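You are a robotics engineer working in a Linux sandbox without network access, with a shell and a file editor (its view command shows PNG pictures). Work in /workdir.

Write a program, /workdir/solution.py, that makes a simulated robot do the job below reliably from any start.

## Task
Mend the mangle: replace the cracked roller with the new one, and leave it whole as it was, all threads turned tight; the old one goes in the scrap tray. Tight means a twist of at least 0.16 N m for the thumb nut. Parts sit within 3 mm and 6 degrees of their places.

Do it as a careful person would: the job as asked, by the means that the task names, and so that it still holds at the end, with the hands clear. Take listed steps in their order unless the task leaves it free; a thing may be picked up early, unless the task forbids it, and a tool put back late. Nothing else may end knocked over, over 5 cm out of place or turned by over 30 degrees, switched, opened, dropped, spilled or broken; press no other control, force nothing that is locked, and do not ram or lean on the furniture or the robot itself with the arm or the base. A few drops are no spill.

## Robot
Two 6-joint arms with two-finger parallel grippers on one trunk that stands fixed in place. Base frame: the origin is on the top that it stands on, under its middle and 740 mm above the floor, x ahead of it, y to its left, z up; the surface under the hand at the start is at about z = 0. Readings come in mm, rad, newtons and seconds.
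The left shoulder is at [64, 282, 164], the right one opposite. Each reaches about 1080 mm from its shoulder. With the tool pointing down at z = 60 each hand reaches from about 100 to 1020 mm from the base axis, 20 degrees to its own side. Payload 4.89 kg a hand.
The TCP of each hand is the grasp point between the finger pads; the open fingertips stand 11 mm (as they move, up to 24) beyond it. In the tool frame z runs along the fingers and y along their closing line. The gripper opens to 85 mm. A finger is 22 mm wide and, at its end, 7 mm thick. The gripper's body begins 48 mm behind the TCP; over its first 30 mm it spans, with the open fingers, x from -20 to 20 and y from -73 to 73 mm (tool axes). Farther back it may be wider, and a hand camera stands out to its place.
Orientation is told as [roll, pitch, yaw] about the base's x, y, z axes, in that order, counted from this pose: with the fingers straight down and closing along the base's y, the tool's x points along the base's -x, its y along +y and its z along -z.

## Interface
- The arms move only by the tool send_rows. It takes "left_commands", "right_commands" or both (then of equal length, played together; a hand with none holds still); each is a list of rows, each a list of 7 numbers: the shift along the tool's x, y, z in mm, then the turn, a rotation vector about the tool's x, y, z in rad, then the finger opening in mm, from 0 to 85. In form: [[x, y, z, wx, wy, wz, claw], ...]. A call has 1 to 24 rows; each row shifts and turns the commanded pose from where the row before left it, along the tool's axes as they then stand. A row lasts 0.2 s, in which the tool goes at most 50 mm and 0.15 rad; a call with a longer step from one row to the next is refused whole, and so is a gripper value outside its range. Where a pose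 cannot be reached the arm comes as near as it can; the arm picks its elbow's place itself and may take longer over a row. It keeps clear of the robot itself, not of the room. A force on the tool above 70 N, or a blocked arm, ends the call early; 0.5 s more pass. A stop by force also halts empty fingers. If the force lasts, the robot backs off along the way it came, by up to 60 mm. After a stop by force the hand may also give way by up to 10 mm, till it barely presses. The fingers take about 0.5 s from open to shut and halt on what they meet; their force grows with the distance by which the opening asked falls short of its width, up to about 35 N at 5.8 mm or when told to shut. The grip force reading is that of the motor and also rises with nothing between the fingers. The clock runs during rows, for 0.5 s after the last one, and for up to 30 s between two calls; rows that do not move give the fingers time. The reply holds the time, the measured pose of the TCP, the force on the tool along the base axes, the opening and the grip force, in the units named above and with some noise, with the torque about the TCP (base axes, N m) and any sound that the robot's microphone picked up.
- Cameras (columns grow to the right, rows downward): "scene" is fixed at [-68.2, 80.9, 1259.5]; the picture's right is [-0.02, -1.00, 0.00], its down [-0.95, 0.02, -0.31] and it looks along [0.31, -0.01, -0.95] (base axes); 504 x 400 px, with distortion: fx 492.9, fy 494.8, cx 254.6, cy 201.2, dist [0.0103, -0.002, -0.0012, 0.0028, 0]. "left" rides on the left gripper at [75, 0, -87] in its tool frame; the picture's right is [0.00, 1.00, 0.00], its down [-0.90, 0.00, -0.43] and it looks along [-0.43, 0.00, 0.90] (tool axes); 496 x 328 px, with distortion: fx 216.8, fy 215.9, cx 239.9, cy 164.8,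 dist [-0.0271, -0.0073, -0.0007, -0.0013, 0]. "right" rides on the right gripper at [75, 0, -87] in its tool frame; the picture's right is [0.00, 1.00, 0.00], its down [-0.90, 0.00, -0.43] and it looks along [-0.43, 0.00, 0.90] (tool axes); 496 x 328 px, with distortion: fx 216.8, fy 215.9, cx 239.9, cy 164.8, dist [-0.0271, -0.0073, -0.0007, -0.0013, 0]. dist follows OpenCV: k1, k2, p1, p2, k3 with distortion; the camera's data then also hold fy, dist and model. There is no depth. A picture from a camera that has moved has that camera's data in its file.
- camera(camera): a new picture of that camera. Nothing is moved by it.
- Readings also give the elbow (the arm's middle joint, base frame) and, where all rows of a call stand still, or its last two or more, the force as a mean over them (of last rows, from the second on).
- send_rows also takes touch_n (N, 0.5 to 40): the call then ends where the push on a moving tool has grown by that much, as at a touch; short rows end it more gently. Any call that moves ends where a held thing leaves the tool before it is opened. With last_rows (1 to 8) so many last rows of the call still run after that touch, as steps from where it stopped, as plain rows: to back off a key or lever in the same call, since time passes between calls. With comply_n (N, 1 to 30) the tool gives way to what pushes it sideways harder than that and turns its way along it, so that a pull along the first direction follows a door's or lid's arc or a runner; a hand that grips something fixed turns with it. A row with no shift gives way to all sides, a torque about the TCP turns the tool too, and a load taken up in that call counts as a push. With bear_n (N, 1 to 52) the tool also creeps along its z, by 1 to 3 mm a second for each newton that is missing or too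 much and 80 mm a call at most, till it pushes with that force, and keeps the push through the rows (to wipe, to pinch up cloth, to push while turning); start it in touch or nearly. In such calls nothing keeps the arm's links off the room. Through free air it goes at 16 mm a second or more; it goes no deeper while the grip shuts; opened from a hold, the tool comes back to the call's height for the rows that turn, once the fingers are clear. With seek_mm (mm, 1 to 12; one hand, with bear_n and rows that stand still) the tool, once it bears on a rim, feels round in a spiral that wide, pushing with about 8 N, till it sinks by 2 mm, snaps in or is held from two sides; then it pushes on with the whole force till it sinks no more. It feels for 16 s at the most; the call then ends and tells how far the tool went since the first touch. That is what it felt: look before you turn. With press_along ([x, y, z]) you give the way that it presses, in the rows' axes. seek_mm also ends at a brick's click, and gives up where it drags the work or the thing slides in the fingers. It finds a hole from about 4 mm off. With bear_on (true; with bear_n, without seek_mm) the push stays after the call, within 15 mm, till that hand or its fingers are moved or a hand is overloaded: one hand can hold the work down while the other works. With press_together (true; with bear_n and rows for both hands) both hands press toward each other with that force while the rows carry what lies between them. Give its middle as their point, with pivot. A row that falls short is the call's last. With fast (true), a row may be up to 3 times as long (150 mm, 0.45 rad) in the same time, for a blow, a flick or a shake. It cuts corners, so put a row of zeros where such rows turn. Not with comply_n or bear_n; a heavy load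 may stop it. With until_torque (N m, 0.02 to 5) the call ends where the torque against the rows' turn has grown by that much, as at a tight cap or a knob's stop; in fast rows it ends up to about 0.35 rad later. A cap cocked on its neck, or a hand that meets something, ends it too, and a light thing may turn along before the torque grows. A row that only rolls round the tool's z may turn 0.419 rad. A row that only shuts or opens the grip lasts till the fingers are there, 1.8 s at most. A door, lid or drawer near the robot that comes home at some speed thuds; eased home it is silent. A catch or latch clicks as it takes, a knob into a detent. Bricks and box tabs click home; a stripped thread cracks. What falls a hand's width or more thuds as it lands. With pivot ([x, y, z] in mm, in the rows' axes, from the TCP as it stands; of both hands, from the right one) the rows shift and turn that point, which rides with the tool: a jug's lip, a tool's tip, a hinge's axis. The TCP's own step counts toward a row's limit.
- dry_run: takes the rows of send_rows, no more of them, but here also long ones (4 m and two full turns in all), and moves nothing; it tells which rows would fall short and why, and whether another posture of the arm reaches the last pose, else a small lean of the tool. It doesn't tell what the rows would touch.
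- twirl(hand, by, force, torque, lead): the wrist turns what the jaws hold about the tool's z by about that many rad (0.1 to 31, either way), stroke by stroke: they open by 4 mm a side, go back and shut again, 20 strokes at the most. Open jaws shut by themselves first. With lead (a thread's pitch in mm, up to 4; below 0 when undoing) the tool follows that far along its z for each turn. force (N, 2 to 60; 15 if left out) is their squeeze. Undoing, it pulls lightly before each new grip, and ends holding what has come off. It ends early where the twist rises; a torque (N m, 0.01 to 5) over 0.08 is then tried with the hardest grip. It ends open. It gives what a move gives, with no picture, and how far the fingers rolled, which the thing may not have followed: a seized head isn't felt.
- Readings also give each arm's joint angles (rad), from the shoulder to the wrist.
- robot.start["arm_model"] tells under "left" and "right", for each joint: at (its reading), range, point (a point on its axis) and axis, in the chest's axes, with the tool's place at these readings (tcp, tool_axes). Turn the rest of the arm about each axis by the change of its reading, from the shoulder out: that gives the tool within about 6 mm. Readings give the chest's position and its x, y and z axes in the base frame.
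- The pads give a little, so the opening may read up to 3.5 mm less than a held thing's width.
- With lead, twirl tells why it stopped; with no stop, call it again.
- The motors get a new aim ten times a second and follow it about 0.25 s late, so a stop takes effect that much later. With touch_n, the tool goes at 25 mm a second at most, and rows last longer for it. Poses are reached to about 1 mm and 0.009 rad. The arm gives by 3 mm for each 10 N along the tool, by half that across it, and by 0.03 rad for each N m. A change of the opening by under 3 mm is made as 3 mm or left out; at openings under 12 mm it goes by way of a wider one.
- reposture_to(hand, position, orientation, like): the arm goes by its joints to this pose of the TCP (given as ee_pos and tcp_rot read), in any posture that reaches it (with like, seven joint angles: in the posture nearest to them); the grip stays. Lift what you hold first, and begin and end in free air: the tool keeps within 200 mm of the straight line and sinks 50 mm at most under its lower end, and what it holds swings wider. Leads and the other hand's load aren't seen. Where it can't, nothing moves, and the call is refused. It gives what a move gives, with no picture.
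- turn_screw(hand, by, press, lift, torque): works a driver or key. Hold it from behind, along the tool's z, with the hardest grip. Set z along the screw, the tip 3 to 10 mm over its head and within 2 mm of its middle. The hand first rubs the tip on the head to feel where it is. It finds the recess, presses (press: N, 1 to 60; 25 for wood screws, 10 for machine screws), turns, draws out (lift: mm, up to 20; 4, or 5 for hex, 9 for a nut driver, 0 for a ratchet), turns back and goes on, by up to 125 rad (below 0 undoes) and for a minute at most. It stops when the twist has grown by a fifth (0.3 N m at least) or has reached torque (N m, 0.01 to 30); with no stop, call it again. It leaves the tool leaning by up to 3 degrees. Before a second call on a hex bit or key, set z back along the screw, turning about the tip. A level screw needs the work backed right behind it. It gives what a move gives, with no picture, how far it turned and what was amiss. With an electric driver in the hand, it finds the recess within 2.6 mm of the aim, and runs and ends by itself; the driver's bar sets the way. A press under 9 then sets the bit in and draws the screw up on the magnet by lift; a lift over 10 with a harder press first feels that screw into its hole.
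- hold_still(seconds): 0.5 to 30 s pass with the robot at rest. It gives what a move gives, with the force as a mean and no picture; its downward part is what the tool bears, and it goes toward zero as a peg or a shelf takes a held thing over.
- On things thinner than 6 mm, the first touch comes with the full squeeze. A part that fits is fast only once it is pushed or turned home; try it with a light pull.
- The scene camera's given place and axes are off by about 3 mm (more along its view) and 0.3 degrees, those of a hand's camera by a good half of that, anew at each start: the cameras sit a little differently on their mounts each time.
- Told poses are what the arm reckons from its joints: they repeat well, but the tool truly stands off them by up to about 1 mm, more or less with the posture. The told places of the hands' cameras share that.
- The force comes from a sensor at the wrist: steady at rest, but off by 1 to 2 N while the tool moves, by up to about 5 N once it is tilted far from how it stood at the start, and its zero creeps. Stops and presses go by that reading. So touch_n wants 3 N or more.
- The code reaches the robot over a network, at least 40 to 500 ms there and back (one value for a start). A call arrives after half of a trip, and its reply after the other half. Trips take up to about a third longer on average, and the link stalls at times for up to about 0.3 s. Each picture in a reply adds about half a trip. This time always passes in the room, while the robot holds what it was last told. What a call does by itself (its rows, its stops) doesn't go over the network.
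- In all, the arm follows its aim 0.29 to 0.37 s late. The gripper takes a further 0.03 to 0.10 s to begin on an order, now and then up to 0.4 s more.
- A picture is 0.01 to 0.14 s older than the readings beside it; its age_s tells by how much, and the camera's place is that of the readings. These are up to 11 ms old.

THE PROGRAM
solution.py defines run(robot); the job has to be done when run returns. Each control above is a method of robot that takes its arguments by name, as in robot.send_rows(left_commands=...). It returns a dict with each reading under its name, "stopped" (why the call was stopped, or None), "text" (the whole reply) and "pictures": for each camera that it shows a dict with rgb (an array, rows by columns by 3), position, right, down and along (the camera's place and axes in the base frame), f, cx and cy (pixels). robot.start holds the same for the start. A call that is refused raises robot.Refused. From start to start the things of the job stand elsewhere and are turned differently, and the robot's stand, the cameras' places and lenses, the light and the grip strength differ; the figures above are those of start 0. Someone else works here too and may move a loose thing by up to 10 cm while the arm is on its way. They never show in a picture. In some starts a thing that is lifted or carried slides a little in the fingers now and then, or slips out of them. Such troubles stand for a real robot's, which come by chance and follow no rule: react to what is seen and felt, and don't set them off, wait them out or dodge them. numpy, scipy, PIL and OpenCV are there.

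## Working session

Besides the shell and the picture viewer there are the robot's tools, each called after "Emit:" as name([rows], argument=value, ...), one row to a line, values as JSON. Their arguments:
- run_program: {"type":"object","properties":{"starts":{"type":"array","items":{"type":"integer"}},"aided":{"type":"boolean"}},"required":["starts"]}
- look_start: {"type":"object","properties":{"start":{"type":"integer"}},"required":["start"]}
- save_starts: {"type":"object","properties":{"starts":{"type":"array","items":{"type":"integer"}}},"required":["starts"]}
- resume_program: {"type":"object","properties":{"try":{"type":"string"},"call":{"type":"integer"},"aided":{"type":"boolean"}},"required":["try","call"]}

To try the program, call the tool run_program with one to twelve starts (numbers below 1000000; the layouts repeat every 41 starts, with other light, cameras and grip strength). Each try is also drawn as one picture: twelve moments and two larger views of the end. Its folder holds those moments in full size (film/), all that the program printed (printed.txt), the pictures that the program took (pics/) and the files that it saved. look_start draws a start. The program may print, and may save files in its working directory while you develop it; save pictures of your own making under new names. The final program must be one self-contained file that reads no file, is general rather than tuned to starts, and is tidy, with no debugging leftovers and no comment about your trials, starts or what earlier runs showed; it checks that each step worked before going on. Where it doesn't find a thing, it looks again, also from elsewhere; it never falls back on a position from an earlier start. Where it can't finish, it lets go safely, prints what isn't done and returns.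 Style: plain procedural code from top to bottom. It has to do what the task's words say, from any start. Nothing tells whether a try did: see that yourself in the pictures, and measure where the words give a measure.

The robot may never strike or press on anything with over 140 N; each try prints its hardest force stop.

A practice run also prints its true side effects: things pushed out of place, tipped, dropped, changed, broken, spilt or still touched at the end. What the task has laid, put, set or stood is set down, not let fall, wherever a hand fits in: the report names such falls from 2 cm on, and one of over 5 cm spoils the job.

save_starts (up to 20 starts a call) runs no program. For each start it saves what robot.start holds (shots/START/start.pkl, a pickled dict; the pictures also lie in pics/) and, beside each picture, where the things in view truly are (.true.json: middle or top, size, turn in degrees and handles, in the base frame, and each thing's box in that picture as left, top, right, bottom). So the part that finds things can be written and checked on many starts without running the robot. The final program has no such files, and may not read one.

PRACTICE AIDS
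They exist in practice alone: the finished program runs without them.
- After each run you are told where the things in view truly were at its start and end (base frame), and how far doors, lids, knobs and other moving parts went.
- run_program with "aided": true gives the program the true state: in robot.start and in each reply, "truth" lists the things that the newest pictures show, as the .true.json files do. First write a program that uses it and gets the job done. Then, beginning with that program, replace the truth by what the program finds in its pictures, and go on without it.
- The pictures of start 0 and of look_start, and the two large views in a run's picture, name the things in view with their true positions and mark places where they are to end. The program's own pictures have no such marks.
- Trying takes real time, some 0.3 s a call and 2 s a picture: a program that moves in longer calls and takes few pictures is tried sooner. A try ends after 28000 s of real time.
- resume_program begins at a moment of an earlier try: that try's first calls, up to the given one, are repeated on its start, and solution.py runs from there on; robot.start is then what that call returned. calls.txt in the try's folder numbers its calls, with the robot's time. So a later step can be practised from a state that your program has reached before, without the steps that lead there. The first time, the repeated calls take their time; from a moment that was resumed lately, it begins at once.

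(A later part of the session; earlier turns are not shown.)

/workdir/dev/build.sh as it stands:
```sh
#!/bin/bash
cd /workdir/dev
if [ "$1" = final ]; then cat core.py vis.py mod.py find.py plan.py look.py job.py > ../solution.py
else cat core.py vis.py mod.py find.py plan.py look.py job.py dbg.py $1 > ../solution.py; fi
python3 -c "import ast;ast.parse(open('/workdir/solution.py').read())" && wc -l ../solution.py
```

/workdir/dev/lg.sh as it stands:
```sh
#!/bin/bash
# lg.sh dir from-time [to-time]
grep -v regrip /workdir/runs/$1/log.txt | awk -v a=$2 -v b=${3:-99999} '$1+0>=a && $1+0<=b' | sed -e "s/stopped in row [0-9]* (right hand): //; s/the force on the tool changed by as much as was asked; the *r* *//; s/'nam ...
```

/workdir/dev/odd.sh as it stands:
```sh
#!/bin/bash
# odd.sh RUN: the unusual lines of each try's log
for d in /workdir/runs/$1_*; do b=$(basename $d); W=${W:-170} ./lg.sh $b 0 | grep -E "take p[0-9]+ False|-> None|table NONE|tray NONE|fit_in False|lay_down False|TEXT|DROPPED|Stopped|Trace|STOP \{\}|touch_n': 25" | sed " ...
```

```bash
cd /workdir/dev; W=200 ./lg.sh 052_start600014 0 | grep -v "touch_n': 5" | head -100
```

```text
1122 sight p3 x1 left nut [70. 45. 10.] -> [72.3 42. 8. ] yaw -0.0 z [0. 0. 1.] | err [-0.7 -1. 0. ] tyaw -111.0 tilt 0 0.3s
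1122 plan left nut table left [80.5 50.2 25.3] [ 0. 45. 45.] jaw 45 off [-4. 0. 20.5] way [[0, 0, 45], [28, 28, 45], [28, 28, 45]] 1.5s
1161 take p4 True [73. 43.2 8. ] yaw -0.0 z [0. 0. 1.] | err [0. 0.2 0. ] tyaw -111.0 tilt 0 l [109.9, 79.2, 70] [0.004, 0.784, 0.787] F[-0.4, -2.1, -1.6] op 27.5 
1172 lay_down True [440. 100.3 8. ] [0.8 0.8 3.4]
1175 RECOVERED
1175 plan left nut table right [ 104.7 -326.5 25.3] [ 0. -45. -120.] jaw 45 off [ 4. 0. 20.5] way [[0, 0, 13], [20, 35, 13], [20, 35, 45]] 0.9s
1199 sight p5 x1 left nut [440.8 101. 10. ] -> [440.1 100.6 8. ] yaw -0.0 z [0. 0. 1.] | err [-0.9 -0.4 0. ] tyaw -67.0 tilt 0 0.4s
1199 route right [441. 100.8 200.4] [440.1 190.1 103. ] [array([441. , 100.8, 200.4]), array([570.5, 147.1, 169.1]), array([440.1, 190.1, 140. ])] 0.3s
1222 take p6 True [440.3 99.8 8. ] yaw -180.0 z [0. 0. 1.] | err [-0.7 -1.2 0. ] tyaw -67.0 tilt 0 r [439.3, 111.1, 70.9] [0.005, -0.783, -1.576] F[2.4, 3.5, -0.5] op 27.5 
1234 STOP {} none r [117.6, -304.7, 67.1] [-0.01, -0.787, -2.085] F[2.2, 3.1, -0.7] op 27.5 
1234 TEXT right hand out of reach, approached as far as arm can: row 4 (row 4: arm would meet robot's body; short by 7.0 mm and 0.0 rad) / right joints allow a turn about tool's z of: [0, -0.524]
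1235 TEXT right hand out of reach, approached as far as arm can: row 1 (row 1: arm would meet robot's body; short by 3.0 mm and 0.0 rad) / right joints allow a turn about tool's z of: [0, -0.524]
1235 planted [ 98.9 -336.6 8. ] [ 111.6 -314.9 50. ]
1263 sight p7 x1 left nut [ 111.6 -314.9 10. ] -> [ 77.1 -330.3 8. ] yaw -0.0 z [-0. -0. -1.] | err [ 0.1 -0.3 0. ] tyaw -21.0 tilt 180 0.4s
1286 sight p8 x1 left nut [ 77.1 -330.3 8. ] -> [ 79.5 -325.8 14.5] yaw 155.1 z [0.4 0.9 0. ] | err [2.5 4.2 6.5] tyaw -21.0 tilt 180 0.2s
1291 sight p9 x2 left nut [ 79.5 -325.8 14.5] -> [ 76.7 -330.7 8. ] yaw 0.0 z [ 0. -0. -1.] | err [-0.3 -0.7 0. ] tyaw -21.0 tilt 180 0.5s
1295 sight p10 x3 left nut [ 76.7 -330.7 8. ] -> [ 76.7 -330.7 8. ] yaw 0.0 z [ 0. -0. -1.] | err [-0.3 -0.7 0. ] tyaw -21.0 tilt 180 0.7s
1295 plan left nut table right [ 79.8 -319.4 25.3] [ 0. -45. -105.] jaw 45 off [ 4. 0. 20.5] way [[0, 0, 13], [35, 20, 13], [35, 20, 45]] 0.4s
1308 STOP {'touch_n': 7} none r [85.4, -299.1, 46.3] [-0.003, -0.792, -1.834] F[2.9, 2.8, -0.3] op 45.1 
1308 TEXT right hand out of reach, approached as far as arm can: row 5 (row 5: arm would meet robot's body; short by 5.0 mm and 0.0 rad) / right joints allow a turn about tool's z of: [0, -0.349]
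1309 take p11 False [ 76.6 -330.6 8. ] yaw -0.0 z [-0. -0. -1.] | err [-0.4 -0.6 0. ] tyaw -21.0 tilt 180 r [87.4, -289.2, 57.3] [-0.004, -0.79, -1.834] F[2.4, 2.8, -0.6] op 45.1 
1309 FIRST TRY FAILED
1309 == bring left nut table
1309 route right [ 87.9 -288.6 57.1] [ 216.6 -330.6 200. ] [array([ 87.9, -288.6, 315. ]), array([ 216.6, -330.6, 315. ])] 1.9s
1319 sight p12 x1 left nut [ 76.6 -330.6 10. ] -> [ 77.8 -330.9 8. ] yaw 0.0 z [ 0. -0. -1.] | err [ 0.8 -0.9 0. ] tyaw -21.0 tilt 180 0.3s
1329 sight p13 x2 left nut [ 77.8 -330.9 8. ] -> [ 76.8 -330.8 8. ] yaw -0.0 z [-0. -0. -1.] | err [-0.2 -0.8 0. ] tyaw -21.0 tilt 180 0.6s
1334 sight p14 x3 left nut [ 76.8 -330.8 8. ] -> [ 76.8 -330.6 8. ] yaw -0.0 z [-0. -0. -1.] | err [-0.2 -0.6 0. ] tyaw -21.0 tilt 180 1.0s
1334 plan left nut table left [ 87.4 317.7 22.9] [ -0. 57.3 -75. ] jaw 45 off [-5.1 0. 19.8] way [[0, 0, 13], [10, -39, 13], [10, -39, 45]] 1.3s
1344 sight p15 x1 left nut [ 76.8 -330.6 10. ] -> [ 77.1 -330.7 8. ] yaw 0.0 z [ 0. -0. -1.] | err [ 0.1 -0.7 0. ] tyaw -21.0 tilt 180 0.3s
1351 sight p16 x2 left nut [ 77.1 -330.7 8. ] -> [ 76.7 -330.8 8. ] yaw -0.0 z [-0. -0. -1.] | err [-0.3 -0.8 0. ] tyaw -21.0 tilt 180 0.5s
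1356 sight p17 x3 left nut [ 76.7 -330.8 8. ] -> [ 76.8 -330.7 8. ] yaw -0.0 z [-0. -0. -1.] | err [-0.2 -0.7 0. ] tyaw -21.0 tilt 180 0.9s
1380 STOP {} none l [78.4, -223.8, 195.6] [0.002, 1, 1.571] F[1.9, -3, 0.9] op 44.8 
1380 TEXT left hand out of reach, approached as far as arm can: row 4 (row 4: arm would meet other arm; short by 23.0 mm and 0.0 rad) / left joints allow a turn about tool's z of: [5.934, 0]
1380 take p17 False [ 76.8 -330.7 8. ] yaw -0.0 z [-0. -0. -1.] | err [-0.2 -0.7 0. ] tyaw -21.0 tilt 180 l [78.4, -223.8, 195.6] [0.002, 1, 1.571] F[1.9, -3, 0.9] op 44.8 
1380 plant take failed
1380 plan left nut table left [163.2 387.5 22.9] [ 0. 57.3 0. ] jaw 45 off [-5.1 0. 19.8] way [[0, 0, 13], [40, -0, 13], [40, -0, 45]] 1.3s
1406 sight p18 x1 left nut [ 76.8 -330.7 10. ] -> [ 77.5 -330.8 8. ] yaw -0.0 z [-0. -0. -1.] | err [ 0.5 -0.8 0. ] tyaw -21.0 tilt 180 0.3s
1414 sight p19 x2 left nut [ 77.5 -330.8 8. ] -> [ 76.9 -330.5 8. ] yaw 0.0 z [ 0. -0. -1.] | err [-0.1 -0.5 0. ] tyaw -21.0 tilt 180 0.6s
1419 sight p20 x3 left nut [ 76.9 -330.5 8. ] -> [ 76.9 -330.3 8. ] yaw 0.0 z [ 0. -0. -1.] | err [-0.1 -0.3 0. ] tyaw -21.0 tilt 180 1.0s
1443 STOP {} none l [76.9, -221.7, 206.7] [0.002, 1.002, 1.565] F[1.7, -2.8, 1] op 44.8 
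1443 TEXT left hand out of reach, approached as far as arm can: row 2 (row 2: arm would meet other arm; short by 13.0 mm and 0.0 rad) / left joints allow a turn about tool's z of: [2.269, 0]
1443 take p20 False [ 76.9 -330.3 8. ] yaw 0.0 z [ 0. -0. -1.] | err [-0.1 -0.3 0. ] tyaw -21.0 tilt 180 l [76.9, -221.7, 206.7] [0.002, 1.002, 1.565] F[1.7, -2.8, 1] op 44.8 
1443 plant take failed
1443 plan left nut table right [ 43.7 -315.8 25.3] [ 0. -45. -90.] jaw 45 off [ 4. 0. 20.5] way [[0, 0, 13], [0, 40, 13], [0, 40, 45]] 1.0s
1470 sight p21 x1 left nut [ 76.9 -330.3 10. ] -> [ 77. -330.9 8. ] yaw -0.0 z [-0. -0. -1.] | err [ 0. -0.9 0. ] tyaw -21.0 tilt 180 0.3s
1478 sight p22 x2 left nut [ 77. -330.9 8. ] -> [ 76.6 -330.7 8. ] yaw -0.0 z [-0. -0. -1.] | err [-0.4 -0.7 0. ] tyaw -21.0 tilt 180 0.6s
1483 sight p23 x3 left nut [ 76.6 -330.7 8. ] -> [ 76.8 -330.9 8. ] yaw 0.0 z [ 0. -0. -1.] | err [-0.2 -0.9 0. ] tyaw -21.0 tilt 180 1.0s
1496 STOP {'touch_n': 7} none r [66.2, -290.9, 55.8] [-0.005, -0.787, -1.305] F[1.9, 3.8, -0.9] op 44.8 
1496 TEXT right hand out of reach, approached as far as arm can: row 2 (row 2: arm would meet robot's body; short by 5.0 mm and 0.0 rad) / right joints allow a turn about tool's z of: [0.349, 0]
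1497 take p24 False [ 76.9 -331.1 8. ] yaw 0.0 z [ 0. -0. -1.] | err [-0.1 -1.1 0. ] tyaw -21.0 tilt 180 r [65.6, -289, 56.9] [-0.003, -0.787, -1.305] F[1.9, 3.1, -0.5] op 45.1 
1497 plant take failed
1497 plan left nut table NONE 1.4s
1497 cannot plant [ 138.6 -364.9 8. ]
1497 == bring left nut seat
1507 sight p25 x1 left nut [ 76.9 -331.1 10. ] -> [ 77.3 -330.9 8. ] yaw -0.0 z [-0. -0. -1.] | err [ 0.3 -0.9 0. ] tyaw -21.0 tilt 180 0.3s
1515 sight p26 x2 left nut [ 77.3 -330.9 8. ] -> [ 76.4 -330.7 8. ] yaw 0.0 z [ 0. -0. -1.] | err [-0.6 -0.7 0. ] tyaw -21.0 tilt 180 0.6s
1520 sight p27 x3 left nut [ 76.4 -330.7 8. ] -> [ 76.6 -331.1 8. ] yaw -0.0 z [-0. -0. -1.] | err [-0.4 -1.1 0. ] tyaw -21.0 tilt 180 1.0s
1520 plan left nut seat NONE 0.0s
1520 plan left nut table right [ 79.6 -319.8 25.3] [ 0. -45. -105.] jaw 45 off [ 4. 0. 20.5] way [[0, 0, 13], [35, 20, 13], [35, 20, 45]] 1.0s
1537 STOP {'touch_n': 7} none r [85.1, -298.8, 46.8] [0.003, -0.785, -1.834] F[2.9, 3.1, -0.6] op 44.8 
1537 TEXT right hand out of reach, approached as far as arm can: row 5 (row 5: arm would meet robot's body; short by 5.0 mm and 0.0 rad) / right joints allow a turn about tool's z of: [0, -0.349]
1538 take p28 False [ 76.7 -330.8 8. ] yaw -0.0 z [-0. -0. -1.] | err [-0.3 -0.8 0. ] tyaw -21.0 tilt 180 r [87.9, -289.4, 56.8] [0.005, -0.785, -1.834] F[2.6, 2.5, -0.5] op 45.1 
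1538 route right [ 87.9 -288.8 57.1] [ 76.7 -190.8 200. ] [array([ 87.9, -288.8, 240. ]), array([ 76.7, -190.8, 240. ])] 1.8s
1546 sight p29 x1 left nut [ 76.7 -330.8 10. ] -> [ 76.8 -330.3 8. ] yaw -0.0 z [-0. -0. -1.] | err [-0.2 -0.3 0. ] tyaw -21.0 tilt 180 0.3s
1550 sight p30 x2 left nut [ 76.8 -330.3 8. ] -> [ 76.7 -330.9 8. ] yaw 0.0 z [ 0. -0. -1.] | err [-0.3 -0.9 0. ] tyaw -21.0 tilt 180 0.6s
1555 sight p31 x3 left nut [ 76.7 -330.9 8. ] -> [ 76.8 -331. 8. ] yaw -0.0 z [-0. -0. -1.] | err [-0.2 -1. 0. ] tyaw -21.0 tilt 180 1.0s
1555 plan left nut seat NONE 0.0s
1555 plan left nut table right [ 76.8 -319.4 25.3] [ 0. -45. -90.] jaw 45 off [ 4. 0. 20.5] way [[0, 0, 13], [28, 28, 13], [28, 28, 45]] 0.7s
1568 STOP {'touch_n': 7} none r [77.2, -297.7, 47.4] [0.005, -0.785, -1.581] F[2.2, 3.6, -0.5] op 45.1 
1568 TEXT right hand out of reach, approached as far as arm can: row 4 (row 4: arm would meet robot's body; short by 3.0 mm and 0.0 rad) / right joints allow a turn about tool's z of: [0.175, 0]
1569 take p32 False [ 76.7 -330.8 8. ] yaw -0.0 z [-0. -0. -1.] | err [-0.3 -0.8 0. ] tyaw -21.0 tilt 180 r [76.1, -287.5, 56.6] [0.007, -0.784, -1.583] F[2.6, 3.5, -0.6] op 45.1 
1575 sight p33 x1 left nut [ 76.7 -330.8 10. ] -> [ 76.4 -325.5 14.5] yaw -177.0 z [-0.1 1. 0. ] | err [-0.6 4.5 6.5] tyaw -21.0 tilt 180 0.3s
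1580 sight p34 x2 left nut [ 76.4 -325.5 14.5] -> [ 76.7 -331.1 8. ] yaw 0.0 z [ 0. -0. -1.] | err [-0.3 -1.1 0. ] tyaw -21.0 tilt 180 0.5s
1585 sight p35 x3 left nut [ 76.7 -331.1 8. ] -> [ 76.8 -331.1 8. ] yaw -0.0 z [-0. -0. -1.] | err [-0.2 -1.1 0. ] tyaw -21.0 tilt 180 1.0s
1585 plan left nut seat NONE 0.0s
1585 plan left nut table right [ 79.8 -319.8 25.3] [ 0. -45. -105.] jaw 45 off [ 4. 0. 20.5] way [[0, 0, 13], [35, 20, 13], [35, 20, 45]] 1.1s
1598 STOP {'touch_n': 7} none r [84.7, -299.1, 46] [0.003, -0.789, -1.831] F[3, 3.4, -0.8] op 45.1 
1598 TEXT right hand out of reach, approached as far as arm can: row 5 (row 5: arm would meet robot's body; short by 5.0 mm and 0.0 rad) / right joints allow a turn about tool's z of: [0, -0.349]
1599 take p36 False [ 76.8 -330.8 8. ] yaw -0.0 z [-0. -0. -1.] | err [-0.2 -0.8 0. ] tyaw -21.0 tilt 180 r [88.2, -288.7, 57.6] [-0.007, -0.787, -1.823] F[2.9, 2.3, -1] op 45.1 
1599 route right [ 88. -288.8 57.1] [ 76.8 -190.8 200. ] [array([ 88. , -288.8, 240. ]), array([ 76.8, -190.8, 240. ])] 1.8s
1609 sight p37 x1 left nut [ 76.8 -330.8 10. ] -> [ 77. -328.8 8. ] yaw 0.0 z [0. 0. 1.] | err [-0. 1.2 0. ] tyaw -21.0 tilt 180 0.3s
1614 sight p38 x2 left nut [ 77. -328.8 8. ] -> [ 76.9 -331.1 8. ] yaw 0.0 z [ 0. -0. -1.] | err [-0.1 -1.1 0. ] tyaw -21.0 tilt 180 0.5s
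1618 sight p39 x3 left nut [ 76.9 -331.1 8. ] -> [ 76.9 -330.9 8. ] yaw -0.0 z [-0. -0. -1.] | err [-0.1 -0.9 0. ] tyaw -21.0 tilt 180 1.0s
1618 plan left nut seat NONE 0.0s
1618 plan left nut table right [ 76.9 -319.2 25.3] [ 0. -45. -90.] jaw 45 off [ 4. 0. 20.5] way [[0, 0, 13], [28, 28, 13], [28, 28, 45]] 0.7s
1631 STOP {'touch_n': 7} none r [75.7, -297.8, 46.8] [0.007, -0.787, -1.572] F[2.9, 3.1, -1] op 45.1 
1631 TEXT right hand out of reach, approached as far as arm can: row 4 (row 4: arm would meet robot's body; short by 3.0 mm and 0.0 rad) / right joints allow a turn about tool's z of: [0.175, 0]
1632 take p40 False [ 76.7 -331. 8. ] yaw 0.0 z [ 0. -0. -1.] | err [-0.3 -1. 0. ] tyaw -21.0 tilt 180 r [77.2, -287.3, 57] [0.009, -0.787, -1.574] F[2.9, 3.1, -0.9] op 45.1 
1638 sight p41 x1 left nut [ 76.7 -331. 10. ] -> [ 77. -329.8 8. ] yaw -0.0 z [-0. -0. -1.] | err [0. 0.2 0. ] tyaw -21.0 tilt 180 0.2s
1643 sight p42 x2 left nut [ 77. -329.8 8. ] -> [ 76.8 -331. 8. ] yaw 0.0 z [ 0. -0. -1.] | err [-0.2 -1. 0. ] tyaw -21.0 tilt 180 0.5s
1648 sight p43 x3 left nut [ 76.8 -331. 8. ] -> [ 76.8 -330.8 8. ] yaw 0.0 z [ 0. -0. -1.] | err [-0.2 -0.8 0. ] tyaw -21.0 tilt 180 0.9s
1648 plan left nut seat NONE 0.0s
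1648 plan left nut table right [ 79.8 -319.6 25.3] [ 0. -45. -105.] jaw 45 off [ 4. 0. 20.5] way [[0, 0, 13], [35, 20, 13], [35, 20, 45]] 1.0s
1661 STOP {'touch_n': 7} none r [85.3, -299.2, 46.2] [-0.002, -0.781, -1.838] F[3.5, 2.5, -0.5] op 45.1 
1661 TEXT right hand out of reach, approached as far as arm can: row 5 (row 5: arm would meet robot's body; short by 5.0 mm and 0.0 rad) / right joints allow a turn about tool's z of: [0, -0.349]
1662 take p44 False [ 76.7 -330.8 8. ] yaw 0.0 z [ 0. -0. -1.] | err [-0.3 -0.8 0. ] tyaw -21.0 tilt 180 r [88.4, -288.4, 57.2] [-0.002, -0.78, -1.838] F[4.1, 2.5, -0.6] op 45.1 
1662 route right [ 87.9 -288.8 57.1] [ 76.7 -190.8 200. ] [array([ 87.9, -288.8, 240. ]), array([ 76.7, -190.8, 240. ])] 1.8s
1670 sight p45 x1 left nut [ 76.7 -330.8 10. ] -> [ 76.9 -325.1 14.5] yaw 179.9 z [0. 1. 0.] | err [-0.1 4.9 6.5] tyaw -21.0 tilt 180 0.3s
1675 sight p46 x2 left nut [ 76.9 -325.1 14.5] -> [ 77.1 -330.9 8. ] yaw -0.0 z [-0. -0. -1.] | err [ 0.1 -0.9 0. ] tyaw -21.0 tilt 180 0.5s
1680 sight p47 x3 left nut [ 77.1 -330.9 8. ] -> [ 77. -331. 8.] yaw -0.0 z [-0. -0. -1.] | err [ 0. -1. 0.] tyaw -21.0 tilt 180 1.0s
```

```bash
cd /workdir/dev; cp old/v28/core.py .; export OMP_NUM_THREADS=1; (timeout 560 python3 stress.py 0 30 > a.txt 2>&1 &) ; timeout 560 python3 stress.py 30 60 > b.txt 2>&1; sleep 20; cat a.txt b.txt | wc -l; grep -h '!!!!\|Error' a.txt b.txt | cut -c1-400; ./build.sh
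```

```text
60
1744 ../solution.py
```

Emit:
run_program(starts=[700100,700101,700102,700103,700104,700105,700106,700107,700108,700109,700110,700111], aided=true)

```text
start 700100: the program ran to its end; ended at 1047 s after 481 calls; force stops 0; side effects: none; picture: runs/053_start700100/film.png
truly, at the start (base frame, mm): new roller middle [331.0, 373.0, 36.0], turned 35.0 degrees; bearing block middle [298.0, 150.0, 166.0], turned -90.0 degrees; bearing block middle [298.0, -50.0, 166.0], turned -90.0 degrees; yoke bar middle [298.0, 50.0, 201.0], turned -90.0 degrees; thumb nut middle [298.0, 187.0, 217.0], turned -90.0 degrees; thumb nut middle [298.0, -87.0, 217.0], turned -90.0 degrees; cracked roller middle [298.0, 50.0, 130.0], turned -90.0 degrees; scrap top [318.0, -295.0, 4.0], turned -90.0 degrees; cranked lower roller middle [298.0, 31.0, 84.0], turned to 0.0 degrees (shut 0.0, open 360.0)
truly, at the end (base frame, mm): new roller middle [299.0, 51.0, 130.0], turned 90.0 degrees; bearing block middle [297.0, 150.0, 166.0], turned -90.0 degrees; bearing block middle [297.0, -50.0, 166.0], turned -90.0 degrees; yoke bar middle [298.0, 49.0, 201.0], turned -90.0 degrees; thumb nut middle [298.0, 187.0, 217.0], turned 66.0 degrees; thumb nut middle [298.0, -87.0, 217.0], turned 42.0 degrees; cracked roller middle [321.0, -297.0, 25.0], turned 179.0 degrees; scrap top [318.0, -295.0, 4.0], turned -90.0 degrees
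truly, parts that move: cranked lower roller turns from 0 (shut) to 360 (open) degrees: 0 at the start, 0 to 0.5 on the way, 0.5 at the end
the right nut is tight at 0.45 N m
the left nut is tight at 0.55 N m
The mangle is mended.

start 700101: the program ran to its end; ended at 1036 s after 496 calls; force stops 0; side effects: none; picture: runs/053_start700101/film.png
truly, at the start (base frame, mm): new roller middle [352.0, 316.0, 36.0], turned -14.0 degrees; bearing block middle [348.0, 150.0, 166.0], turned -90.0 degrees; bearing block middle [348.0, -50.0, 166.0], turned -90.0 degrees; yoke bar middle [348.0, 50.0, 201.0], turned -90.0 degrees; thumb nut middle [348.0, 187.0, 217.0], turned -90.0 degrees; thumb nut middle [348.0, -87.0, 217.0], turned -90.0 degrees; cracked roller middle [348.0, 50.0, 130.0], turned -90.0 degrees; scrap top [368.0, -295.0, 4.0], turned -90.0 degrees; cranked lower roller middle [348.0, 31.0, 84.0], turned to 0.0 degrees (shut 0.0, open 360.0)
truly, at the end (base frame, mm): new roller middle [348.0, 50.0, 130.0], turned 90.0 degrees; bearing block middle [347.0, 150.0, 166.0], turned -90.0 degrees; yoke bar middle [347.0, 51.0, 201.0], turned -90.0 degrees; thumb nut middle [348.0, 187.0, 217.0], turned 75.0 degrees; cracked roller middle [369.0, -301.0, 25.0], turned 180.0 degrees; scrap top [368.0, -295.0, 4.0], turned -90.0 degrees
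truly, parts that move: cranked lower roller turns from 0 (shut) to 360 (open) degrees: 0 at the start, 0 to 0.4 on the way, 0.4 at the end
the right nut is tight at 0.53 N m
the left nut is tight at 0.57 N m
The mangle is mended.

start 700102: the program ran to its end; ended at 923 s after 468 calls; force stops 0; side effects: none; picture: runs/053_start700102/film.png
truly, at the start (base frame, mm): new roller middle [442.0, 308.0, 36.0], turned 28.0 degrees; bearing block middle [348.0, 150.0, 166.0], turned -90.0 degrees; bearing block middle [348.0, -50.0, 166.0], turned -90.0 degrees; yoke bar middle [348.0, 50.0, 201.0], turned -90.0 degrees; thumb nut middle [348.0, 187.0, 217.0], turned -90.0 degrees; thumb nut middle [348.0, -87.0, 217.0], turned -90.0 degrees; cracked roller middle [348.0, 50.0, 130.0], turned -90.0 degrees; scrap top [368.0, -295.0, 4.0], turned -90.0 degrees; cranked lower roller middle [348.0, 31.0, 84.0], turned to 0.0 degrees (shut 0.0, open 360.0); scrap tray middle [368.0, -295.0, 15.0], turned -90.0 degrees
truly, at the end (base frame, mm): new roller middle [349.0, 51.0, 130.0], turned -90.0 degrees; bearing block middle [347.0, 150.0, 166.0], turned -90.0 degrees; bearing block middle [347.0, -50.0, 166.0], turned -90.0 degrees; yoke bar middle [348.0, 50.0, 201.0], turned -90.0 degrees; thumb nut middle [348.0, 187.0, 217.0], turned -114.0 degrees; thumb nut middle [348.0, -87.0, 217.0], turned 67.0 degrees; cracked roller middle [368.0, -289.0, 25.0], turned 180.0 degrees; scrap top [368.0, -295.0, 4.0], turned -90.0 degrees
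truly, parts that move: cranked lower roller turns from 0 (shut) to 360 (open) degrees: 0 at the start, -0.3 to 0 on the way, -0.3 at the end
the right nut is tight at 0.45 N m
the left nut is tight at 0.62 N m
The mangle is mended.

start 700103: the program ran to its end; ended at 1109 s after 512 calls; force stops 0; side effects: none; picture: runs/053_start700103/film.png
truly, at the start (base frame, mm): new roller middle [274.0, 246.0, 21.0], turned 15.0 degrees; bearing block middle [348.0, 150.0, 166.0], turned -90.0 degrees; bearing block middle [348.0, -50.0, 166.0], turned -90.0 degrees; yoke bar middle [347.0, 50.0, 201.0], turned -90.0 degrees; thumb nut middle [348.0, 187.0, 217.0], turned -90.0 degrees; thumb nut middle [348.0, -87.0, 217.0], turned -90.0 degrees; cracked roller middle [349.0, 50.0, 130.0], turned -90.0 degrees; scrap top [368.0, -295.0, 4.0], turned -90.0 degrees; mangle leaflet middle [595.0, 332.0, 133.0], turned -87.0 degrees; cranked lower roller middle [348.0, 31.0, 84.0], turned to 0.0 degrees (shut 0.0, open 360.0)
truly, at the end (base frame, mm): new roller middle [349.0, 51.0, 130.0], turned -90.0 degrees; bearing block middle [347.0, 149.0, 166.0], turned -90.0 degrees; bearing block middle [347.0, -51.0, 166.0], turned -90.0 degrees; yoke bar middle [348.0, 49.0, 201.0], turned -90.0 degrees; thumb nut middle [348.0, 187.0, 217.0], turned 21.0 degrees; thumb nut middle [348.0, -87.0, 217.0], turned -114.0 degrees; cracked roller middle [368.0, -300.0, 25.0], turned 180.0 degrees; scrap top [368.0, -295.0, 4.0], turned -90.0 degrees
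truly, parts that move: cranked lower roller turns from 0 (shut) to 360 (open) degrees: 0 at the start, 0 to 0.3 on the way, 0.3 at the end
DROPPED the left nut
the right nut is tight at 0.52 N m
the left nut is tight at 0.61 N m
The mangle is mended.

start 700104: the program ran to its end; ended at 913 s after 493 calls; force stops 0; side effects: none; picture: runs/053_start700104/film.png
truly, at the start (base frame, mm): new roller middle [335.0, 369.0, 21.0], turned 5.0 degrees; bearing block middle [298.0, 50.0, 166.0], turned -90.0 degrees; bearing block middle [298.0, -150.0, 166.0], turned -90.0 degrees; yoke bar middle [297.0, -50.0, 201.0], turned -90.0 degrees; thumb nut middle [298.0, 87.0, 217.0], turned -90.0 degrees; thumb nut middle [298.0, -187.0, 217.0], turned -90.0 degrees; cracked roller middle [299.0, -50.0, 130.0], turned -90.0 degrees; scrap top [318.0, -395.0, 4.0], turned -90.0 degrees; cranked lower roller middle [298.0, -69.0, 84.0], turned to 0.0 degrees (shut 0.0, open 360.0)
truly, at the end (base frame, mm): new roller middle [299.0, -50.0, 130.0], turned -90.0 degrees; bearing block middle [297.0, 50.0, 166.0], turned -90.0 degrees; bearing block middle [297.0, -150.0, 166.0], turned -90.0 degrees; yoke bar middle [298.0, -49.0, 201.0], turned -90.0 degrees; thumb nut middle [298.0, 87.0, 217.0], turned -53.0 degrees; thumb nut middle [298.0, -187.0, 217.0], turned 67.0 degrees; cracked roller middle [319.0, -400.0, 25.0], turned 1.0 degrees; scrap top [318.0, -395.0, 4.0], turned -90.0 degrees
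truly, parts that move: cranked lower roller turns from 0 (shut) to 360 (open) degrees: 0 at the start, -0.4 to 0 on the way, -0.4 at the end
the right nut is tight at 0.43 N m
the left nut is tight at 0.62 N m
The mangle is mended.

start 700105: the program ran to its end; ended at 1014 s after 481 calls; force stops 0; side effects: none; picture: runs/053_start700105/film.png
truly, at the start (base frame, mm): new roller middle [552.0, 116.0, 21.0], turned -81.0 degrees; bearing block middle [348.0, 50.0, 166.0], turned -90.0 degrees; bearing block middle [348.0, -150.0, 166.0], turned -90.0 degrees; yoke bar middle [347.0, -50.0, 201.0], turned -90.0 degrees; thumb nut middle [348.0, 87.0, 217.0], turned -90.0 degrees; thumb nut middle [348.0, -187.0, 217.0], turned -90.0 degrees; cracked roller middle [349.0, -50.0, 130.0], turned -90.0 degrees; scrap top [368.0, -395.0, 4.0], turned -90.0 degrees; cranked lower roller middle [348.0, -69.0, 84.0], turned to 0.0 degrees (shut 0.0, open 360.0); mangle leaflet middle [674.0, 314.0, 133.0], turned -93.0 degrees; roller cradle middle [358.0, 280.0, 13.0], turned 0.0 degrees
truly, at the end (base frame, mm): new roller middle [349.0, -50.0, 130.0], turned 90.0 degrees; bearing block middle [347.0, 50.0, 166.0], turned -90.0 degrees; bearing block middle [347.0, -150.0, 166.0], turned -90.0 degrees; yoke bar middle [348.0, -49.0, 201.0], turned -90.0 degrees; thumb nut middle [348.0, 87.0, 217.0], turned 66.0 degrees; thumb nut middle [348.0, -187.0, 217.0], turned 66.0 degrees; cracked roller middle [368.0, -398.0, 25.0], turned -179.0 degrees; scrap top [368.0, -395.0, 4.0], turned -90.0 degrees
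truly, parts that move: cranked lower roller turns from 0 (shut) to 360 (open) degrees: 0 at the start, 0 to 0.6 on the way, 0.6 at the end
the right nut is tight at 0.60 N m
the left nut is tight at 0.45 N m
The mangle is mended.

start 700106: the program ran to its end; ended at 1247 s after 657 calls; force stops 0; side effects: none; picture: runs/053_start700106/film.png
truly, at the start (base frame, mm): new roller middle [479.0, 154.0, 21.0], turned -91.0 degrees; bearing block middle [248.0, 250.0, 166.0], turned -90.0 degrees; bearing block middle [248.0, 50.0, 166.0], turned -90.0 degrees; yoke bar middle [247.0, 150.0, 201.0], turned -90.0 degrees; thumb nut middle [248.0, 287.0, 217.0], turned -90.0 degrees; thumb nut middle [248.0, 13.0, 217.0], turned -90.0 degrees; cracked roller middle [249.0, 150.0, 130.0], turned -90.0 degrees; scrap top [268.0, -195.0, 4.0], turned -90.0 degrees; cranked lower roller middle [248.0, 131.0, 84.0], turned to 0.0 degrees (shut 0.0, open 360.0)
truly, at the end (base frame, mm): new roller middle [249.0, 150.0, 130.0], turned 90.0 degrees; bearing block middle [247.0, 249.0, 166.0], turned -90.0 degrees; bearing block middle [248.0, 50.0, 166.0], turned -90.0 degrees; yoke bar middle [248.0, 151.0, 201.0], turned -90.0 degrees; thumb nut middle [248.0, 287.0, 217.0], turned 156.0 degrees; thumb nut middle [248.0, 13.0, 217.0], turned 66.0 degrees; cracked roller middle [268.0, -199.0, 25.0], turned -180.0 degrees; scrap top [268.0, -195.0, 4.0], turned -90.0 degrees
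truly, parts that move: cranked lower roller turns from 0 (shut) to 360 (open) degrees: 0 at the start, 0 to 0.8 on the way, 0.8 at the end
DROPPED the right nut
DROPPED the left nut
the right nut is tight at 0.63 N m
the left nut is tight at 0.57 N m
The mangle is mended.

start 700107: the program ran to its end; ended at 950 s after 510 calls; force stops 0; side effects: none; picture: runs/053_start700107/film.png
truly, at the start (base frame, mm): new roller middle [341.0, 305.0, 21.0], turned -100.0 degrees; bearing block middle [198.0, 300.0, 166.0], turned -90.0 degrees; bearing block middle [198.0, 100.0, 166.0], turned -90.0 degrees; yoke bar middle [197.0, 200.0, 201.0], turned -90.0 degrees; thumb nut middle [198.0, 337.0, 217.0], turned -90.0 degrees; cracked roller middle [199.0, 200.0, 130.0], turned -90.0 degrees; mangle leaflet middle [481.0, 499.0, 133.0], turned -97.0 degrees; cranked lower roller middle [198.0, 181.0, 84.0], turned to 0.0 degrees (shut 0.0, open 360.0)
truly, at the end (base frame, mm): new roller middle [199.0, 200.0, 130.0], turned 90.0 degrees; bearing block middle [197.0, 300.0, 166.0], turned -90.0 degrees; bearing block middle [198.0, 101.0, 166.0], turned -90.0 degrees; yoke bar middle [198.0, 200.0, 201.0], turned -90.0 degrees; thumb nut middle [198.0, 337.0, 217.0], turned 66.0 degrees; thumb nut middle [198.0, 63.0, 217.0], turned 66.0 degrees; cracked roller middle [218.0, -143.0, 25.0], turned -1.0 degrees; scrap top [218.0, -145.0, 4.0], turned -90.0 degrees
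truly, parts that move: cranked lower roller turns from 0 (shut) to 360 (open) degrees: 0 at the start, 0 to 0.1 on the way, 0.1 at the end
the right nut is tight at 0.57 N m
DROPPED the left nut
the left nut is tight at 0.56 N m
The mangle is mended.

start 700108: the program ran to its end; ended at 997 s after 508 calls; force stops 0; side effects: none; picture: runs/053_start700108/film.png
truly, at the start (base frame, mm): new roller middle [312.0, 509.0, 21.0], turned -5.0 degrees; bearing block middle [248.0, 350.0, 166.0], turned -90.0 degrees; bearing block middle [248.0, 150.0, 166.0], turned -90.0 degrees; yoke bar middle [247.0, 250.0, 201.0], turned -90.0 degrees; thumb nut middle [248.0, 387.0, 217.0], turned -90.0 degrees; thumb nut middle [248.0, 113.0, 217.0], turned -90.0 degrees; cracked roller middle [249.0, 250.0, 130.0], turned -90.0 degrees; scrap top [268.0, -95.0, 4.0], turned -90.0 degrees; cranked lower roller middle [248.0, 231.0, 84.0], turned to 0.0 degrees (shut 0.0, open 360.0)
truly, at the end (base frame, mm): new roller middle [247.0, 251.0, 130.0], turned -90.0 degrees; bearing block middle [249.0, 350.0, 166.0], turned -90.0 degrees; bearing block middle [249.0, 150.0, 166.0], turned -90.0 degrees; yoke bar middle [249.0, 250.0, 201.0], turned -90.0 degrees; thumb nut middle [248.0, 387.0, 217.0], turned 64.0 degrees; thumb nut middle [248.0, 113.0, 217.0], turned -114.0 degrees; cracked roller middle [268.0, -91.0, 25.0], turned -180.0 degrees; scrap top [268.0, -95.0, 4.0], turned -90.0 degrees
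truly, parts that move: cranked lower roller turns from 0 (shut) to 360 (open) degrees: 0 at the start, -0.4 to 0 on the way, -0.4 at the end
the right nut is tight at 0.64 N m
the left nut is tight at 0.50 N m
The mangle is mended.

start 700109: the program ran to its end; ended at 1115 s after 576 calls; force stops 0; side effects: none; picture: runs/053_start700109/film.png
truly, at the start (base frame, mm): new roller middle [249.0, 240.0, 36.0], turned 6.0 degrees; bearing block middle [298.0, 100.0, 166.0], turned -90.0 degrees; bearing block middle [298.0, -100.0, 166.0], turned -90.0 degrees; yoke bar middle [298.0, 0.0, 201.0], turned -90.0 degrees; thumb nut middle [298.0, 137.0, 217.0], turned -90.0 degrees; thumb nut middle [298.0, -137.0, 217.0], turned -90.0 degrees; cracked roller middle [298.0, 0.0, 130.0], turned -90.0 degrees; scrap top [318.0, -345.0, 4.0], turned -90.0 degrees; mangle leaflet middle [553.0, 263.0, 133.0], turned -78.0 degrees; cranked lower roller middle [298.0, -19.0, 84.0], turned to 0.0 degrees (shut 0.0, open 360.0)
truly, at the end (base frame, mm): new roller middle [298.0, 1.0, 130.0], turned 90.0 degrees; bearing block middle [297.0, 100.0, 166.0], turned -90.0 degrees; bearing block middle [298.0, -100.0, 166.0], turned -90.0 degrees; yoke bar middle [298.0, 1.0, 201.0], turned -90.0 degrees; thumb nut middle [298.0, 137.0, 217.0], turned -99.0 degrees; thumb nut middle [298.0, -137.0, 217.0], turned -115.0 degrees; cracked roller middle [323.0, -345.0, 25.0], turned 0.0 degrees; scrap top [320.0, -345.0, 4.0], turned -90.0 degrees
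truly, parts that move: cranked lower roller turns from 0 (shut) to 360 (open) degrees: 0 at the start, -0.2 to 0 on the way, -0.2 at the end
the right nut is tight at 0.55 N m
the left nut is tight at 0.49 N m
The mangle is mended.

start 700110: the program ran to its end; ended at 1013 s after 520 calls; force stops 0; side effects: none; picture: runs/053_start700110/film.png
truly, at the start (base frame, mm): new roller middle [305.0, 367.0, 21.0], turned -1.0 degrees; bearing block middle [298.0, 50.0, 166.0], turned -90.0 degrees; bearing block middle [298.0, -150.0, 166.0], turned -90.0 degrees; yoke bar middle [297.0, -50.0, 201.0], turned -90.0 degrees; thumb nut middle [298.0, 87.0, 217.0], turned -90.0 degrees; thumb nut middle [298.0, -187.0, 217.0], turned -90.0 degrees; cracked roller middle [299.0, -50.0, 130.0], turned -90.0 degrees; scrap top [318.0, -395.0, 4.0], turned -90.0 degrees; mangle leaflet middle [572.0, 290.0, 133.0], turned -79.0 degrees; cranked lower roller middle [298.0, -69.0, 84.0], turned to 0.0 degrees (shut 0.0, open 360.0)
truly, at the end (base frame, mm): new roller middle [299.0, -50.0, 130.0], turned -90.0 degrees; bearing block middle [297.0, 49.0, 166.0], turned -90.0 degrees; bearing block middle [297.0, -150.0, 166.0], turned -90.0 degrees; yoke bar middle [298.0, -50.0, 201.0], turned -90.0 degrees; thumb nut middle [298.0, 87.0, 217.0], turned -146.0 degrees; thumb nut middle [298.0, -187.0, 217.0], turned 66.0 degrees; cracked roller middle [320.0, -398.0, 25.0], turned 178.0 degrees; scrap top [318.0, -395.0, 4.0], turned -90.0 degrees
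truly, parts that move: cranked lower roller turns from 0 (shut) to 360 (open) degrees: 0 at the start, 0 to 0.3 on the way, 0.3 at the end
the right nut is tight at 0.64 N m
the left nut is tight at 0.43 N m
The mangle is mended.

start 700111: the program ran to its end; ended at 963 s after 474 calls; force stops 0; side effects: none; picture: runs/053_start700111/film.png
truly, at the start (base frame, mm): new roller middle [273.0, 233.0, 21.0], turned -171.0 degrees; bearing block middle [298.0, 100.0, 166.0], turned -90.0 degrees; bearing block middle [298.0, -100.0, 166.0], turned -90.0 degrees; yoke bar middle [297.0, 0.0, 201.0], turned -90.0 degrees; thumb nut middle [298.0, 137.0, 217.0], turned -90.0 degrees; thumb nut middle [298.0, -137.0, 217.0], turned -90.0 degrees; cracked roller middle [299.0, 0.0, 130.0], turned -90.0 degrees; scrap top [318.0, -345.0, 4.0], turned -90.0 degrees; cranked lower roller middle [298.0, -19.0, 84.0], turned to 0.0 degrees (shut 0.0, open 360.0); mangle leaflet middle [544.0, 420.0, 133.0], turned -91.0 degrees
truly, at the end (base frame, mm): new roller middle [299.0, 0.0, 130.0], turned -90.0 degrees; bearing block middle [297.0, 100.0, 166.0], turned -90.0 degrees; bearing block middle [297.0, -101.0, 166.0], turned -90.0 degrees; yoke bar middle [298.0, -1.0, 201.0], turned -90.0 degrees; thumb nut middle [298.0, 137.0, 217.0], turned -82.0 degrees; thumb nut middle [298.0, -137.0, 217.0], turned 66.0 degrees; cracked roller middle [321.0, -349.0, 25.0], turned -180.0 degrees; scrap top [318.0, -345.0, 4.0], turned -90.0 degrees
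truly, parts that move: cranked lower roller turns from 0 (shut) to 360 (open) degrees: 0 at the start, 0 to 0.4 on the way, 0.4 at the end
the right nut is tight at 0.60 N m
the left nut is tight at 0.58 N m
The mangle is mended.
```

```bash
cd /workdir/dev; ./odd.sh 053 | head -40
```

```text
103 317 DROPPED left nut r [424.8, 106.5, 290] [0, -0.005, 1.59] F[0.8, 0.8, -0.1] op 0.0 heard: thud
106 165 DROPPED right nut r [349.3, -49.7, 290.6] [0.002, -0.002, -0.005] F[-0.8, -0.1, 0.1] op 0.0 heard: thud
106 316 DROPPED left nut r [467.5, -79.7, 65.9] [0.002, 0.005, 0.002] F[0.3, -0.3, -0.1] op 0.0 
106 713 take p36 False [352.8 -36.9 14.5] yaw -140.3 z [-0.6 0.8 0. ] | err [-0.2 0.1 0.5] tyaw 40.0 tilt 90 r [355.2, 13.2, 60.4] [0.349, 0.752, 1.994] F[-0.8, 0, -1.8] op 4
107 788 DROPPED left nut r [470.2, 178.9, 55.1] [-0.003, 0.002, -3.136] F[-0.4, -0.1, -1.8] op 0.0 
110 500 take p14 False [307.7 367.4 21.3] yaw -0.6 z [0. 0. 1.] | err [ 1.7 -59.6 0.3] tyaw -102.0 tilt 66 r [307.4, 367.7, 74.1] [-0.007, -0.002, 3.133] F[0.5, 0.1, 0] op 58
```

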